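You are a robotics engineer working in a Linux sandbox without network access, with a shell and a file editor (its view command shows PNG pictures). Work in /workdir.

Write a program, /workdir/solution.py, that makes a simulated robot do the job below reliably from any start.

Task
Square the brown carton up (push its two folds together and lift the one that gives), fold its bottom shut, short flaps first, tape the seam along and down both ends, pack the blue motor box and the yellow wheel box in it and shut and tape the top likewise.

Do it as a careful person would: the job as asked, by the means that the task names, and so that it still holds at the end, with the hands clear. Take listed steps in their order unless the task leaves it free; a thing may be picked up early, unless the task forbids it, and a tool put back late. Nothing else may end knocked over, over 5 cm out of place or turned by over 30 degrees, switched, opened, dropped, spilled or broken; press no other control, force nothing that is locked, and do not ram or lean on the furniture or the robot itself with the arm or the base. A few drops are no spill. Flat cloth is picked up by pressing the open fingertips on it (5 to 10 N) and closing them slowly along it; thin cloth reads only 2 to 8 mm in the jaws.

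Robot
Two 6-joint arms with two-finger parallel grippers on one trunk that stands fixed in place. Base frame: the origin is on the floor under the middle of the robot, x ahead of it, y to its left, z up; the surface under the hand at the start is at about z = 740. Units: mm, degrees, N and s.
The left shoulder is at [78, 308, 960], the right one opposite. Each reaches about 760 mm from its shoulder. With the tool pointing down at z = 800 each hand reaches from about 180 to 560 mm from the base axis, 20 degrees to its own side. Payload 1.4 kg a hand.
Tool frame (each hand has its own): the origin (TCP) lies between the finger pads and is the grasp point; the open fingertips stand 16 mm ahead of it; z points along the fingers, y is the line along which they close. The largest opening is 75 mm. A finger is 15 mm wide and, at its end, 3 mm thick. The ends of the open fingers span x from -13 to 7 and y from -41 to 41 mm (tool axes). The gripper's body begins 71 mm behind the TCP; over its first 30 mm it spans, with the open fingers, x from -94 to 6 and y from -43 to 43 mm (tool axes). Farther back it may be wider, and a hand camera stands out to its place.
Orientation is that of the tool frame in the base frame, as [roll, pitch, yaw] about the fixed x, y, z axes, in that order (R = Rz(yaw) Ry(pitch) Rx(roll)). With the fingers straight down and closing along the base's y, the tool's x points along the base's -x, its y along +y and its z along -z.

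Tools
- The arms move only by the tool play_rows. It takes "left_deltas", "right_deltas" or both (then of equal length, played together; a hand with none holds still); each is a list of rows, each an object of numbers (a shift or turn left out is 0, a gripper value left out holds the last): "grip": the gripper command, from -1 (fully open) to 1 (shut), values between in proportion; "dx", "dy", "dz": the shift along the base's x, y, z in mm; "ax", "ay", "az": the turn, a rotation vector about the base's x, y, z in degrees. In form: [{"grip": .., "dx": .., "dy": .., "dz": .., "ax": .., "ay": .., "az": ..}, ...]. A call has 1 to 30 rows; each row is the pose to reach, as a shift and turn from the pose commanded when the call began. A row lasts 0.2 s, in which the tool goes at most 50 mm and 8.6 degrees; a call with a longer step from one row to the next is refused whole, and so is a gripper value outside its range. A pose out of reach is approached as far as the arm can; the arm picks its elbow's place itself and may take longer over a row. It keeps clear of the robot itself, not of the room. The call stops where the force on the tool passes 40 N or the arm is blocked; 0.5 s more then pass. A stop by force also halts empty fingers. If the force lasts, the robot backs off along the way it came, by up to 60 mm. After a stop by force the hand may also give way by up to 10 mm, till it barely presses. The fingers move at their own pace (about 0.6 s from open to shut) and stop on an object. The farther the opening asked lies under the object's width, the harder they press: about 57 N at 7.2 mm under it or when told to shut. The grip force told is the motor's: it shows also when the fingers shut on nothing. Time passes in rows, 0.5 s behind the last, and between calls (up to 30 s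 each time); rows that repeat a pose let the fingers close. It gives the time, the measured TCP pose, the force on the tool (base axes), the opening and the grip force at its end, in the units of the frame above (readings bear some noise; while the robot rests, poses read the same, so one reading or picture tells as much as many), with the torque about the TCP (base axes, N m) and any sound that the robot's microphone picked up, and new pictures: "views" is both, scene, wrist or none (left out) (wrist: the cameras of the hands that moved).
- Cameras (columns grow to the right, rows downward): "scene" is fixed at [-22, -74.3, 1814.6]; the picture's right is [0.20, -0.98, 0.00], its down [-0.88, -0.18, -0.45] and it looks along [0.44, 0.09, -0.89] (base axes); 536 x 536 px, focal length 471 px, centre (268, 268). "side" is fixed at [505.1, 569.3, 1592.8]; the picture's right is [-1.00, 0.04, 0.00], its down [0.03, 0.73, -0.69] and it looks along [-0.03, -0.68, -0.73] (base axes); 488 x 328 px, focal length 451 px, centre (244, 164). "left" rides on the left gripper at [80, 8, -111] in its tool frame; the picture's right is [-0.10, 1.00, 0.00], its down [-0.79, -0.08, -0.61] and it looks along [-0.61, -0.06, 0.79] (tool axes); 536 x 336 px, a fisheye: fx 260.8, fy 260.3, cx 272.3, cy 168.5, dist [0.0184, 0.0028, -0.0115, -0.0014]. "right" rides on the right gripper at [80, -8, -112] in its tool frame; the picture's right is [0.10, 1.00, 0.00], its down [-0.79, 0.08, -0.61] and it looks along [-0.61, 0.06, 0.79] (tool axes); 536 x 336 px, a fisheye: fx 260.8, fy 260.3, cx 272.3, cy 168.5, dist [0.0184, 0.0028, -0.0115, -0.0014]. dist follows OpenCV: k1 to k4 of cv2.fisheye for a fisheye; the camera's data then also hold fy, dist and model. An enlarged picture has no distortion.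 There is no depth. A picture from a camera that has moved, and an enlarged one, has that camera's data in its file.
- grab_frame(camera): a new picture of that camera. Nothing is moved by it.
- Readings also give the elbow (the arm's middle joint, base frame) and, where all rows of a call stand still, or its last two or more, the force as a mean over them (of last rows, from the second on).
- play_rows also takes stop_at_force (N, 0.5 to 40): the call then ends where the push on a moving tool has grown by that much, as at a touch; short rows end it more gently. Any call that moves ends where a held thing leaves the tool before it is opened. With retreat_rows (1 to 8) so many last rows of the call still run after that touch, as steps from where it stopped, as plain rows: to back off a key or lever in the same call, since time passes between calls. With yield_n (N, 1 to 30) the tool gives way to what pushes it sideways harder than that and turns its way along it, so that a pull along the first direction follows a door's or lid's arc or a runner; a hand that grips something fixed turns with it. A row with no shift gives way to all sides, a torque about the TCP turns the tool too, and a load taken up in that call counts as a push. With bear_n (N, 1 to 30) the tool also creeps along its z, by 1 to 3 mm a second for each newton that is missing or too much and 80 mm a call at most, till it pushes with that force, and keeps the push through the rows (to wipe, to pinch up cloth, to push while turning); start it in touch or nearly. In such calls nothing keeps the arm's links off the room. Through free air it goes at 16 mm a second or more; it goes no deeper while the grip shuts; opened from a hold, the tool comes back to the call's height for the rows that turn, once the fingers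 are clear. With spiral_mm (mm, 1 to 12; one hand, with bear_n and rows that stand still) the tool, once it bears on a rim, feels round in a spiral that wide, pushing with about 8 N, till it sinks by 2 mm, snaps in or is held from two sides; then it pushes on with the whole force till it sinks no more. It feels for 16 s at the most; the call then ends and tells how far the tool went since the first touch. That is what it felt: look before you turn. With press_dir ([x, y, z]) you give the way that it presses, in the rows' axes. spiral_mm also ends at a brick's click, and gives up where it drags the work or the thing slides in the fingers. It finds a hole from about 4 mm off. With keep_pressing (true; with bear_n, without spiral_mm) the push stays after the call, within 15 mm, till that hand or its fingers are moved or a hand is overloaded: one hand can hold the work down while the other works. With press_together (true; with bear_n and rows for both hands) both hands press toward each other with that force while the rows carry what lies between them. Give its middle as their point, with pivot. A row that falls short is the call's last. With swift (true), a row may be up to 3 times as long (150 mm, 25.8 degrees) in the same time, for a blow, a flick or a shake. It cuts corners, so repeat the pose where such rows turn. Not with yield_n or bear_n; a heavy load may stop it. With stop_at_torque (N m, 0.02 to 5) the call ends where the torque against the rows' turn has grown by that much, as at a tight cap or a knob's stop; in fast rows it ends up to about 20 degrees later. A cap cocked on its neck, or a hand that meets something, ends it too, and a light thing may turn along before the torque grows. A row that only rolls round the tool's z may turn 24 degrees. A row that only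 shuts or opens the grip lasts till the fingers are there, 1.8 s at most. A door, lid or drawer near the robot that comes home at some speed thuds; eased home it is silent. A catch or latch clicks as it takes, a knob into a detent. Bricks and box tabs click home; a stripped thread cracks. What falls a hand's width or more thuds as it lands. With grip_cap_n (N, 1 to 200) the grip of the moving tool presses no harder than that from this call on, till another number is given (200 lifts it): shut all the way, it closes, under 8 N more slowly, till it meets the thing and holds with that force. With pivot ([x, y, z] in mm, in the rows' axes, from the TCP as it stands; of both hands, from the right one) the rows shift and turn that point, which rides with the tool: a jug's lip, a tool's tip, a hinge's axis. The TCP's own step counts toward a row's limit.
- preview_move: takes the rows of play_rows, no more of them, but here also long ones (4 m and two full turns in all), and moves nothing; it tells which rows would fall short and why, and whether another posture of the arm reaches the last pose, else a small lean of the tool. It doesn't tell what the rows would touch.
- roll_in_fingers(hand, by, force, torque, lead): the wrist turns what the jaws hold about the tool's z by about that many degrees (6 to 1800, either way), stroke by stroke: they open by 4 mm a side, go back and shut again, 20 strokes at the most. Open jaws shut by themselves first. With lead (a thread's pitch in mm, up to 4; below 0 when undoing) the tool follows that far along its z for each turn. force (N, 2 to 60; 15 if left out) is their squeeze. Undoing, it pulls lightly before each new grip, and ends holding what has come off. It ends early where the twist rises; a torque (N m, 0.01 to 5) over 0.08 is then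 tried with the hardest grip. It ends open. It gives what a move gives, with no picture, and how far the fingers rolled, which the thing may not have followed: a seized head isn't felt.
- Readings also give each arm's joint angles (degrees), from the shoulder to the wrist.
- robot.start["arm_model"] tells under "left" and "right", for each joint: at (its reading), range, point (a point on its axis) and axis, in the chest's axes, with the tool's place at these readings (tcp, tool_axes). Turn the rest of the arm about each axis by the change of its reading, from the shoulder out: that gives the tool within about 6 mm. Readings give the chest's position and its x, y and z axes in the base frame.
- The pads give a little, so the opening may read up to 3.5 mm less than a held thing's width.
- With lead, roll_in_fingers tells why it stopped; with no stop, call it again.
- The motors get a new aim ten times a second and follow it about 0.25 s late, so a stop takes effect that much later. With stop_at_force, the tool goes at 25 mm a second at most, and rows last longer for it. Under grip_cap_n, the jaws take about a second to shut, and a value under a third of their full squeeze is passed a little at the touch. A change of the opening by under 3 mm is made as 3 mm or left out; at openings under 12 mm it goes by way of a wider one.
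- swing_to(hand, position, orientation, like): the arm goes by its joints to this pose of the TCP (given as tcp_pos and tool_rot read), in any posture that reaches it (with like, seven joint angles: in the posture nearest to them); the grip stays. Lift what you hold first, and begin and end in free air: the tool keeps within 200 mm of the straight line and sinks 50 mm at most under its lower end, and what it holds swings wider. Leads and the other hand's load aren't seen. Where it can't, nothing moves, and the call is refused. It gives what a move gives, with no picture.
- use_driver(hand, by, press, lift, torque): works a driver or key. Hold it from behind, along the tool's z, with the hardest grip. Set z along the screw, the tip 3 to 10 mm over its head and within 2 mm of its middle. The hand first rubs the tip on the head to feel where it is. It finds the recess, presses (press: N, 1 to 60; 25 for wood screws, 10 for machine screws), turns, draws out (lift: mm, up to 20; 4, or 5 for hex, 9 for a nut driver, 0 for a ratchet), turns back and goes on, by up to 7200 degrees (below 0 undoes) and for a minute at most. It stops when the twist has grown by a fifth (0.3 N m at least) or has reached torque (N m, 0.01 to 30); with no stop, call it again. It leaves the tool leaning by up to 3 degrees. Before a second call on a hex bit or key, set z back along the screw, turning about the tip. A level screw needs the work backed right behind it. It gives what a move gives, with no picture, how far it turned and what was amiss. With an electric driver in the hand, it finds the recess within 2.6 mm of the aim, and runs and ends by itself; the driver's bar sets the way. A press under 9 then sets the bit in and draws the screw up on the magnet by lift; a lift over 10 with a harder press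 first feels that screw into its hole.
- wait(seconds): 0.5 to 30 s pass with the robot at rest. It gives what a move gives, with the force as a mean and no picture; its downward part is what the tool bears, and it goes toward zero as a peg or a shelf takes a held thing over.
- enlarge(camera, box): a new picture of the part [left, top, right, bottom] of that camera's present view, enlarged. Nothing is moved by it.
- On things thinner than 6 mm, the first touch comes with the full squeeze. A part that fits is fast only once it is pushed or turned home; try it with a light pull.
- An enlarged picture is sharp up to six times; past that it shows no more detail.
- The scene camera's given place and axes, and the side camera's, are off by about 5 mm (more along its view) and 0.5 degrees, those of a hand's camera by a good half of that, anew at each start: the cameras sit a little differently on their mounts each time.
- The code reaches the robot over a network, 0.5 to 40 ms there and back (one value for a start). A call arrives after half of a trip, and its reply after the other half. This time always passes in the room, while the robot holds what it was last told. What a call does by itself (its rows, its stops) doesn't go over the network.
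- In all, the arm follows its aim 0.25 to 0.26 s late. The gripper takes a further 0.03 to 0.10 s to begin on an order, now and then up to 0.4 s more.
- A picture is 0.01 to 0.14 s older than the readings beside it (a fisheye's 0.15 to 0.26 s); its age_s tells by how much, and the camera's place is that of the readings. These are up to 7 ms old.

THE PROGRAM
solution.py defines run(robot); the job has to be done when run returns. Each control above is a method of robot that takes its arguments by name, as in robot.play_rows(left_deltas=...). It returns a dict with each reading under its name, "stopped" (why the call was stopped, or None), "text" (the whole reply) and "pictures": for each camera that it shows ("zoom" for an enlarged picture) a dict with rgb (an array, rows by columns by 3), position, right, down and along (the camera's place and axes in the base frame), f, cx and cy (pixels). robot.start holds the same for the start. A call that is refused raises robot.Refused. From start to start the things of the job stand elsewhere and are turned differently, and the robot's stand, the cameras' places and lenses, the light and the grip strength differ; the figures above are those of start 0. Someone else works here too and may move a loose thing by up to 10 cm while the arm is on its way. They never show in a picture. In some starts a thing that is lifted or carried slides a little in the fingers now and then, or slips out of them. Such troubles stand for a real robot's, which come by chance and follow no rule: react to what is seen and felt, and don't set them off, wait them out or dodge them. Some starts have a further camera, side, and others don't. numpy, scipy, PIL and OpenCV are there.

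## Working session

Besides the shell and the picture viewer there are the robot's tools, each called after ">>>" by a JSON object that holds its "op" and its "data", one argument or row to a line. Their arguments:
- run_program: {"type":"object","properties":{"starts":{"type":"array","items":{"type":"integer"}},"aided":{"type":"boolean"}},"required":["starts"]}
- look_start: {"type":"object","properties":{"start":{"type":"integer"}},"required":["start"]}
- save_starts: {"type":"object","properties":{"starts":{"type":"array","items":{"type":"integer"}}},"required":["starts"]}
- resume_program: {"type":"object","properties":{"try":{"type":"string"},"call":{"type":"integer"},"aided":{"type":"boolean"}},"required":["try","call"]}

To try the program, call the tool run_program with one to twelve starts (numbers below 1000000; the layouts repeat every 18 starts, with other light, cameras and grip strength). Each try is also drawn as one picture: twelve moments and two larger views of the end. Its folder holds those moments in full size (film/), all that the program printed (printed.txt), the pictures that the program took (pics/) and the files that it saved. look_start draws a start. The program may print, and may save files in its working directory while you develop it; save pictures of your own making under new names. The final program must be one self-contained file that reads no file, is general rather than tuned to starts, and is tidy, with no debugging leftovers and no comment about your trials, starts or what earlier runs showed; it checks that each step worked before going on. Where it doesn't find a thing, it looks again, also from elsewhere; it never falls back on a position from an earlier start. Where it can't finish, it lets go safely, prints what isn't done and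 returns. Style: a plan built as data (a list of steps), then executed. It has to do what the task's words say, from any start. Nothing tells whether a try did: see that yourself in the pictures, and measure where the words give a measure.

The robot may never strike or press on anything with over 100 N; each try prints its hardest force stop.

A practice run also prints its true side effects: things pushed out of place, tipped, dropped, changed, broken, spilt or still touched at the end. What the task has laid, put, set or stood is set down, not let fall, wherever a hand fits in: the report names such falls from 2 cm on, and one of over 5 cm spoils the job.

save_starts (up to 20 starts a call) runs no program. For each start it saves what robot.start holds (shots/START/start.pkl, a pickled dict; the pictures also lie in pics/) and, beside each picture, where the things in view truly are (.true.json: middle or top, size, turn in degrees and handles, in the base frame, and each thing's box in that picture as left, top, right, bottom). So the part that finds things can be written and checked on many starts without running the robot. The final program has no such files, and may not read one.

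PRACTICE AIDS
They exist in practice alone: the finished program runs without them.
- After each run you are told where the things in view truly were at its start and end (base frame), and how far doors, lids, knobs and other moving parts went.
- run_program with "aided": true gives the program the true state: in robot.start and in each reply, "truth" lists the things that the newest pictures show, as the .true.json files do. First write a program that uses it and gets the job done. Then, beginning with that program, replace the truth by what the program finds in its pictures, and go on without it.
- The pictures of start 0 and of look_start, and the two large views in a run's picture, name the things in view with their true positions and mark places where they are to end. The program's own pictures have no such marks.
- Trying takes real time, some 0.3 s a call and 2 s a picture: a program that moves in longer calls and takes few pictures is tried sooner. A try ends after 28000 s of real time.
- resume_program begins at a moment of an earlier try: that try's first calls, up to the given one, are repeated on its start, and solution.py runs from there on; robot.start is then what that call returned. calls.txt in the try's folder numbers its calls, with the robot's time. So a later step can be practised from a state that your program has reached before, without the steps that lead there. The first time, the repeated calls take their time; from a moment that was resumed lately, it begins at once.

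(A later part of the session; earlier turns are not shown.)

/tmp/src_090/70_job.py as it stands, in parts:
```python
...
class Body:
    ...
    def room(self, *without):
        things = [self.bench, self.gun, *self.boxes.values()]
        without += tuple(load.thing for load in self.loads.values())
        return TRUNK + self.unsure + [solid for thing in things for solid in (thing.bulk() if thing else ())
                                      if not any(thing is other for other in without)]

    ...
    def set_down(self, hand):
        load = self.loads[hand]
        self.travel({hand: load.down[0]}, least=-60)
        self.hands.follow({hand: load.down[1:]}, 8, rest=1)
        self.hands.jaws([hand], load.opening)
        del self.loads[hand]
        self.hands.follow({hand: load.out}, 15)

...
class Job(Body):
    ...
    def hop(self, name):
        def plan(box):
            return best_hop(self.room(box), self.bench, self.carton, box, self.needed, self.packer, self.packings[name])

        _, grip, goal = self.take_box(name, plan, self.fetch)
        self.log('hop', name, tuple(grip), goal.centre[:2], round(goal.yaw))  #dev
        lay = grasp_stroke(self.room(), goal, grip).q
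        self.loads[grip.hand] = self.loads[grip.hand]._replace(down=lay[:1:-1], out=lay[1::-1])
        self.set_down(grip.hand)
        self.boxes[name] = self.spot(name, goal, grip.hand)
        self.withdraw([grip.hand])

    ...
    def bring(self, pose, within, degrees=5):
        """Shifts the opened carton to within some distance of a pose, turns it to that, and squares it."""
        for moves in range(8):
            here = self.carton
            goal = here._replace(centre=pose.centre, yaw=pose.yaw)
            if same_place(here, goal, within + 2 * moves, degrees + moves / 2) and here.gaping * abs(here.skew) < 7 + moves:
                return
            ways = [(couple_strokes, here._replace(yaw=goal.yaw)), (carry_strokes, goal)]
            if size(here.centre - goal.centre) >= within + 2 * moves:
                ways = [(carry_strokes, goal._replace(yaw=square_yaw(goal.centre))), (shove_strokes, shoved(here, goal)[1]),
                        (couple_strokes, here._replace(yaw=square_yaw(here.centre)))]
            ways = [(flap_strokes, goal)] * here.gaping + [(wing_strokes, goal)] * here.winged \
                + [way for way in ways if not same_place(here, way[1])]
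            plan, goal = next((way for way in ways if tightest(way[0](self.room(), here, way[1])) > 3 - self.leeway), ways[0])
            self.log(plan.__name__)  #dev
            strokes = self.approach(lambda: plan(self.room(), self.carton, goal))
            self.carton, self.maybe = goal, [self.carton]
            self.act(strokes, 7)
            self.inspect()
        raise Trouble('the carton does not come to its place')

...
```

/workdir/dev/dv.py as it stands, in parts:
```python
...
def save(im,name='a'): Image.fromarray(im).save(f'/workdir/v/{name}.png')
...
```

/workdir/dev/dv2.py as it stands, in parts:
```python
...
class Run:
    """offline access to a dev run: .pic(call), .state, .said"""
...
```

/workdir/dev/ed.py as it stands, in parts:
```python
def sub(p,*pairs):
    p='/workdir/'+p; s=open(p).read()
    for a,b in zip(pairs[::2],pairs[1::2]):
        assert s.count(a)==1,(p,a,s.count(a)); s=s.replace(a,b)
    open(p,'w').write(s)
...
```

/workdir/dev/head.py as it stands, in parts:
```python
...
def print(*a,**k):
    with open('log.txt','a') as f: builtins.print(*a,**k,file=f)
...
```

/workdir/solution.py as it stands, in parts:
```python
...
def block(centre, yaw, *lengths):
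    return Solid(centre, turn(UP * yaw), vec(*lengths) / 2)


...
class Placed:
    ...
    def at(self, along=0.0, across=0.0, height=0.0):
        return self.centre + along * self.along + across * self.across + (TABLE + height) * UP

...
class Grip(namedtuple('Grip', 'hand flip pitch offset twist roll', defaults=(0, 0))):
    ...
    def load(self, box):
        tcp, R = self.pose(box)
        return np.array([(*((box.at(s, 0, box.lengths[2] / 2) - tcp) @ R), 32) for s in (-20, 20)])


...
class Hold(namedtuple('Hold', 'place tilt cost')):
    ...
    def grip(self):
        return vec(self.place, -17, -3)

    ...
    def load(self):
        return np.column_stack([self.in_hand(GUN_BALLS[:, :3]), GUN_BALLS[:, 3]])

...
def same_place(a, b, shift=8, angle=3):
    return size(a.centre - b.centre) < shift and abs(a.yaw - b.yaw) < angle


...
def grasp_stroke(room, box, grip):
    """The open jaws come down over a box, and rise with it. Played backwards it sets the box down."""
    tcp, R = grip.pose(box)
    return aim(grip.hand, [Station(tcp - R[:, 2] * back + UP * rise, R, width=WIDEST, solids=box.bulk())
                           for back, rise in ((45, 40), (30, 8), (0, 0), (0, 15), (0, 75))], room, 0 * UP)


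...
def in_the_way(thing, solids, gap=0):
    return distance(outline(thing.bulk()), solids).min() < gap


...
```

```bash
cd /workdir; sed -n '/def set_down/,/def recover/p' src/70_job.py | grep -v "#dev" | head -60; sed -n '/def perform/,$p' src/70_job.py | grep -v "#dev" | sed -n '1,22p;/^def run/,$p'; grep -n "^Load\|Load(\|_replace(down\|set_down(" src/*.py | cut -c1-170; sed -n '/^def grasp_stroke/,/^def /p' src/60_strokes.py; sed -n '/def __init__/,/def room/p' src/70_job.py | head -30
```

```text
    def set_down(self, hand):
        load = self.loads[hand]
        self.travel({hand: load.down[0]}, least=-60)
        self.hands.follow({hand: load.down[1:]}, 8, rest=1)
        self.hands.jaws([hand], load.opening)
        del self.loads[hand]
        self.hands.follow({hand: load.out}, 15)

    def back_off(self, hand):
        hands = self.hands
        if hand not in self.loads:
            hands.jaws([hand], min(hands.width(hand) + 14, WIDEST))
        links = chain(hand, hands.q(hand))
        if links.tcp[2] < 1010:
            back = moved(hand, hands.q(hand), -25 * links.R[:, 2])
            hands.follow({hand: [back, moved(hand, back, 50 * UP)]})

    def recover(self):
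    def perform(self, title, step, *details):
        """Does a step of the plan and tells whether it is done. After trouble it tries again, and then
        takes more of the margin that the strokes are planned with."""
        for attempt, self.leeway in enumerate(LEEWAYS):
            try:
                if attempt:
                    self.recover()
                step(self, *details)
                return True
            except self.troubles as trouble:
                print(f'Could not {title}: {trouble}.')
        with contextlib.suppress(*self.troubles):
            self.recover()
        return False


LEEWAYS = 3, 6, 6, 9, 9, 12, 14
PLAN = [
    ('find the table', Job.find_table),
    ('calibrate the arms and cameras', Job.calibrate),
    ('find the things', Job.survey),
    ('clear the work place', Job.clear_boxes),
def run(robot):
    job = Job(robot)
    for k, step in enumerate(PLAN):
        if not job.perform(*step):
            print('Not done: ' + '; '.join(title for title, *_ in PLAN[k:]) + '.')
            return
    print('The carton is packed, shut and taped.')


src/70_job.py:8:Load = namedtuple('Load', 'thing balls down out opening')
src/70_job.py:110:    def set_down(self, hand):
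src/70_job.py:139:            self.set_down(hand)
src/70_job.py:339:        self.loads[grip.hand] = self.loads[grip.hand]._replace(down=lay[:1:-1], out=lay[1::-1])
src/70_job.py:340:        self.set_down(grip.hand)
src/70_job.py:368:        self.loads[grip.hand] = Load(seen, grip.load(seen), q[:1:-1], q[1::-1], WIDEST)
src/70_job.py:664:        self.loads['right'] = Load(self.gun, self.hold.load, [*held, free[2]], free[1::-1], 45)
src/70_job.py:717:        self.set_down('right')
def grasp_stroke(room, box, grip):
    """The open jaws come down over a box, and rise with it. Played backwards it sets the box down."""
    tcp, R = grip.pose(box)
    return aim(grip.hand, [Station(tcp - R[:, 2] * back + UP * rise, R, width=WIDEST, solids=box.bulk())
                           for back, rise in ((45, 40), (30, 8), (0, 0), (0, 15), (0, 75))], room, 0 * UP)


def tug_stroke(room, box, grip):
    def __init__(self, robot):
        self.hands = Hands(robot)
        self.eyes = Eyes(self.hands)
        self.troubles = Trouble, robot.Refused, ValueError  # the last comes from a search with nothing to choose
        self.bench = self.carton = self.gun = None
        self.maybe = []                                    # what the carton may have become since it was last seen
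        self.boxes = {}
        self.loads = {}
        self.rest = dict(REST)
        self.unsure = []                                   # where things may stand that are not found yet
        self.needed = []                                   # the patches of table that the work still takes
        self.jammed = False                                # whether the short flaps were stuck when last pushed
        self.first = None                                  # the hand whose long flap gave while the other one did not
        self.leeway = 3

    def room(self, *without):
```

```bash
cd /workdir; cat > /tmp/e3.py <<'EOF'
exec(open('/workdir/dev/ed.py').read())
sub('src/70_job.py','''        lay = grasp_stroke(self.room(), goal, grip).q
        self.loads[grip.hand] = self.loads[grip.hand]._replace(down=lay[:1:-1], out=lay[1::-1])
        self.set_down(grip.hand)
''','''        lay, load = grasp_stroke(self.room(), goal, grip).q, self.loads[grip.hand]
        self.loads[grip.hand] = load._replace(down=lay[:1:-1], out=lay[1::-1])
        try:
            self.set_down(grip.hand)
        except self.troubles:
            if grip.hand in self.loads:                    # the box goes back, and is not brought to this spot again
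                self.loads[grip.hand] = load
                self.barred.append(block(goal.at(), goal.yaw, 120, 120, 300))
            raise
''')
sub('src/70_job.py','''self.carton, box, self.needed, self.packer, self.packings[name])
''','''self.carton, box, self.needed + self.barred, self.packer,
                            self.packings[name])
''')
sub('src/70_job.py','''        self.jammed = False                                # whether''','''        self.barred = []                                   # the patches on which a box could not be set down
        self.jammed = False                                # whether''')
sub('src/70_job.py','''            if same_place(here, goal, within + 2 * moves, degrees + moves / 2) and here.gaping * abs(here.skew) < 7 + moves:
''','''            square = here.gaping * abs(here.skew) < 4 + self.leeway + moves
            if square and same_place(here, goal, within + 2 * moves, degrees + moves / 2):
''')
EOF
python /tmp/e3.py; bash dev/final.sh; awk 'length>130' solution.py | wc -l; diff /tmp/final_090.py solution.py; cat > /tmp/t11.py <<'EOF'
exec(open('/workdir/dev/dv2.py').read())
s=[s for n,s in Run('089_start138').states if s['step']==3][0]
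b=list(s['boxes'].values())[0]; B=block(b.at(),b.yaw,120,120,300); print(B[0],B[2],in_the_way(b,[B]),type(s.get('needed')))
EOF
timeout 30 python /tmp/t11.py; grep -n "self.needed = \|def patches" -A1 solution.py | cut -c1-140; python -c "import solution; print(len(solution.PLAN))"; cp solution.py /tmp/final_091.py
```

```text
2668 solution.py
0
1896a1897
>         self.barred = []                                   # the patches on which a box could not be set down
2195c2196,2197
<             return best_hop(self.room(box), self.bench, self.carton, box, self.needed, self.packer, self.packings[name])
---
>             return best_hop(self.room(box), self.bench, self.carton, box, self.needed + self.barred, self.packer,
>                             self.packings[name])
2198,2200c2200,2208
<         lay = grasp_stroke(self.room(), goal, grip).q
<         self.loads[grip.hand] = self.loads[grip.hand]._replace(down=lay[:1:-1], out=lay[1::-1])
<         self.set_down(grip.hand)
---
>         lay, load = grasp_stroke(self.room(), goal, grip).q, self.loads[grip.hand]
>         self.loads[grip.hand] = load._replace(down=lay[:1:-1], out=lay[1::-1])
>         try:
>             self.set_down(grip.hand)
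>         except self.troubles:
>             if grip.hand in self.loads:                    # the box goes back, and is not brought to this spot again
>                 self.loads[grip.hand] = load
>                 self.barred.append(block(goal.at(), goal.yaw, 120, 120, 300))
>             raise
2373c2381,2382
<             if same_place(here, goal, within + 2 * moves, degrees + moves / 2) and here.gaping * abs(here.skew) < 7 + moves:
---
>             square = here.gaping * abs(here.skew) < 4 + self.leeway + moves
>             if square and same_place(here, goal, within + 2 * moves, degrees + moves / 2):
[585.6  64.4 740. ] [ 60.  60. 150.] True <class 'list'>
1087:    def patches(self, other, warp):
1088-        """Corners of this print, and where their patches lie in another one that a warp roughly fits to it."""
--
1896:        self.needed = []                                   # the patches of table that the work still takes
1897-        self.barred = []                                   # the patches on which a box could not be set down
--
2170:    def patches(self):
2171-        """The patches of table that the work still takes."""
--
2185:        self.needed = self.patches()
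2186-        for name in sorted(self.boxes, key=lambda name: radius(self.packer, self.boxes[name].centre)):
--
2594:        self.needed = self.patches()
2595-        self.bring(self.upright, 18)
17
```

>>> {"op": "run_program", "data": {
  "starts": [145,147],
  "aided": false
}}

```text
start 145: the program ran to its end; ended at 1404 s after 630 calls; force stops 0; side effects: none; picture: runs/091_start145/film.png
truly, at the start (base frame, mm): brown carton middle [507.0, -263.0, 742.0], turned -132.0 degrees; blue motor box middle [625.0, -92.0, 764.0], turned -8.0 degrees; brown carton inside top [474.0, -233.0, 828.0], turned -132.0 degrees; yellow wheel box middle [694.0, 45.0, 760.0], turned 60.0 degrees; brown carton back bottom flap middle [324.0, -326.0, 752.0], turned to 0.0 degrees (shut 90.0, open 0.0); brown carton right bottom flap middle [303.0, -355.0, 745.0], turned to -0.0 degrees (shut 90.0, open 0.0); brown carton front bottom flap middle [438.0, -200.0, 742.0], turned to 0.0 degrees (shut 90.0, open 0.0); brown carton back wall middle [393.0, -389.0, 752.0], turned to 178.0 degrees (shut 90.0, open 0.0); brown carton left bottom flap middle [464.0, -177.0, 749.0], turned to 0.0 degrees (shut 90.0, open 0.0); brown carton left wall middle [531.0, -237.0, 749.0], turned to 2.0 degrees (shut 90.0, open 0.0); brown carton back top flap middle [463.0, -452.0, 752.0], turned to 0.0 degrees (shut 90.0, open 0.0); brown carton front top flap middle [577.0, -326.0, 742.0], turned to 0.0 degrees (shut 90.0, open 0.0); brown carton left top flap middle [597.0, -297.0, 749.0], turned to 0.0 degrees (shut 90.0, open 0.0); leaflet middle [668.0, -462.0, 873.0], turned -135.0 degrees
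truly, at the end (base frame, mm): brown carton middle [563.0, -76.0, 792.0], turned -47.0 degrees; blue motor box middle [535.0, -93.0, 770.0], turned 131.0 degrees; brown carton inside top [500.0, -136.0, 748.0], turned -47.0 degrees; yellow wheel box middle [484.0, -138.0, 766.0], turned 133.0 degrees; brown carton back wall middle [437.0, -195.0, 792.0], turned to 89.9 degrees (shut 90.0, open 0.0); brown carton back top flap middle [468.0, -165.0, 843.0], turned to 90.2 degrees (shut 90.0, open 0.0); red tape gun middle [298.0, -643.0, 769.0], turned -45.0 degrees; brown carton right top flap middle [554.0, -193.0, 837.0], turned to 92.5 degrees (shut 90.0, open 0.0); brown carton left top flap middle [446.0, -78.0, 839.0], turned to 90.0 degrees (shut 90.0, open 0.0); brown carton back bottom flap middle [468.0, -165.0, 742.0], turned to 90.0 degrees (shut 90.0, open 0.0); brown carton left wall middle [416.0, -47.0, 792.0], turned to 90.1 degrees (shut 90.0, open 0.0); brown carton right wall middle [583.0, -224.0, 792.0], turned to 90.1 degrees (shut 90.0, open 0.0); brown carton front top flap middle [532.0, -106.0, 843.0], turned to 90.3 degrees (shut 90.0, open 0.0)
truly, parts that move: brown carton back bottom flap turns from 90 (shut) to 0 (open) degrees: 0 at the start, 0 to 90.3 on the way, 90 at the end; brown carton right bottom flap turns from 90 (shut) to 0 (open) degrees: -0 at the start, -0 to 151.9 on the way, 89.8 at the end; brown carton front bottom flap turns from 90 (shut) to 0 (open) degrees: 0 at the start, -0.5 to 90.3 on the way, 90 at the end; brown carton back wall turns from 90 (shut) to 0 (open) degrees: 178 at the start, 45 to 178 on the way, 89.9 at the end; brown carton left bottom flap turns from 90 (shut) to 0 (open) degrees: 0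 at the start, 0 to 142.3 on the way, 89.8 at the end; brown carton left wall turns from 90 (shut) to 0 (open) degrees: 2 at the start, 2 to 135 on the way, 90.1 at the end; brown carton back top flap turns from 90 (shut) to 0 (open) degrees: 0 at the start, -1.3 to 90.6 on the way, 90.2 at the end; brown carton front top flap turns from 90 (shut) to 0 (open) degrees: 0 at the start, -0.6 to 90.3 on the way, 90.3 at the end
Could not tape the top: stopped in row 9 (right hand): the held thing left the tool; the commanded pose is now the measured one.
Could not tape the top: the hands cannot reach there.
The carton is packed, shut and taped.

start 147: the program ran to its end; ended at 1308 s after 582 calls; force stops 0; side effects: none; picture: runs/091_start147/film.png
truly, at the start (base frame, mm): brown carton middle [383.0, 92.0, 742.0], turned -109.0 degrees; blue motor box middle [518.0, 289.0, 764.0], turned 74.0 degrees; brown carton inside top [341.0, 107.0, 828.0], turned -109.0 degrees; yellow wheel box middle [270.0, 397.0, 760.0], turned 15.0 degrees; red tape gun middle [401.0, -357.0, 769.0], turned 24.0 degrees; brown carton left bottom flap middle [309.0, 155.0, 749.0], turned to 0.0 degrees (shut 90.0, open 0.0); brown carton front bottom flap middle [294.0, 123.0, 742.0], turned to 0.0 degrees (shut 90.0, open 0.0); brown carton right top flap middle [402.0, -131.0, 745.0], turned to -0.0 degrees (shut 90.0, open 0.0); brown carton left wall middle [395.0, 126.0, 749.0], turned to 2.0 degrees (shut 90.0, open 0.0); brown carton right wall middle [317.0, -102.0, 745.0], turned to 2.0 degrees (shut 90.0, open 0.0); brown carton back top flap middle [417.0, -99.0, 752.0], turned to 0.0 degrees (shut 90.0, open 0.0); brown carton back wall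 middle [328.0, -68.0, 752.0], turned to 178.0 degrees (shut 90.0, open 0.0); brown carton right bottom flap middle [232.0, -73.0, 745.0], turned to -0.0 degrees (shut 90.0, open 0.0); brown carton left top flap middle [480.0, 96.0, 749.0], turned to 0.0 degrees (shut 90.0, open 0.0); brown carton back bottom flap middle [239.0, -38.0, 752.0], turned to 0.0 degrees (shut 90.0, open 0.0); brown carton front top flap middle [472.0, 62.0, 742.0], turned to 0.0 degrees (shut 90.0, open 0.0)
truly, at the end (base frame, mm): brown carton middle [465.0, -63.0, 792.0], turned -52.0 degrees; blue motor box middle [434.0, -77.0, 770.0], turned 131.0 degrees; yellow wheel box middle [381.0, -117.0, 766.0], turned -53.0 degrees; red tape gun middle [401.0, -364.0, 769.0], turned 26.0 degrees; brown carton left wall middle [324.0, -22.0, 792.0], turned to 87.8 degrees (shut 90.0, open 0.0); brown carton left top flap middle [352.0, -55.0, 839.0], turned to 90.0 degrees (shut 90.0, open 0.0); brown carton back top flap middle [366.0, -147.0, 843.0], turned to 90.2 degrees (shut 90.0, open 0.0); brown carton back wall middle [332.0, -174.0, 792.0], turned to 92.2 degrees (shut 90.0, open 0.0); brown carton right top flap middle [446.0, -181.0, 839.0], turned to 90.0 degrees (shut 90.0, open 0.0); brown carton right wall middle [473.0, -215.0, 792.0], turned to 87.8 degrees (shut 90.0, open 0.0); brown carton front top flap middle [431.0, -89.0, 843.0], turned to 90.3 degrees (shut 90.0, open 0.0)
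truly, parts that move: brown carton left bottom flap turns from 90 (shut) to 0 (open) degrees: 0 at the start, 0 to 153.3 on the way, 89.7 at the end; brown carton front bottom flap turns from 90 (shut) to 0 (open) degrees: 0 at the start, -1.4 to 90.3 on the way, 90 at the end; brown carton right top flap turns from 90 (shut) to 0 (open) degrees: -0 at the start, -0.1 to 147.7 on the way, 90 at the end; brown carton left wall turns from 90 (shut) to 0 (open) degrees: 2 at the start, 2 to 135.1 on the way, 87.8 at the end; brown carton right wall turns from 90 (shut) to 0 (open) degrees: 2 at the start, 2 to 135.1 on the way, 87.8 at the end; brown carton back top flap turns from 90 (shut) to 0 (open) degrees: 0 at the start, -0.6 to 90.3 on the way, 90.2 at the end; brown carton back wall turns from 90 (shut) to 0 (open) degrees: 178 at the start, 45 to 178 on the way, 92.2 at the end; brown carton right bottom flap turns from 90 (shut) to 0 (open) degrees: -0 at the start, -0.1 to 152.8 on the way, 89.8 at the end
The carton is packed, shut and taped.
```

```bash
cd /workdir; python - <<'EOF'
from PIL import Image, ImageDraw
import glob
runs=[f'runs/090_start{s}' for s in (158,154,144,146,149,150,153,159)]+sorted(glob.glob('runs/091_*'))
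W=Image.new('RGB',(5*400,2*400))
for k,r in enumerate(runs[:10]):
    im=Image.open(r+'/film.png').convert('RGB').crop((120,600,520,1000)); ImageDraw.Draw(im).text((5,385),r[5:],fill='white'); W.paste(im,(400*(k%5),400*(k//5)))
W.save('v/ends.png')
EOF
ls runs/090_start144/film | tail -4
```

```text
08_916s.png
09_1067s.png
10_1134s.png
11_1306s.png
```

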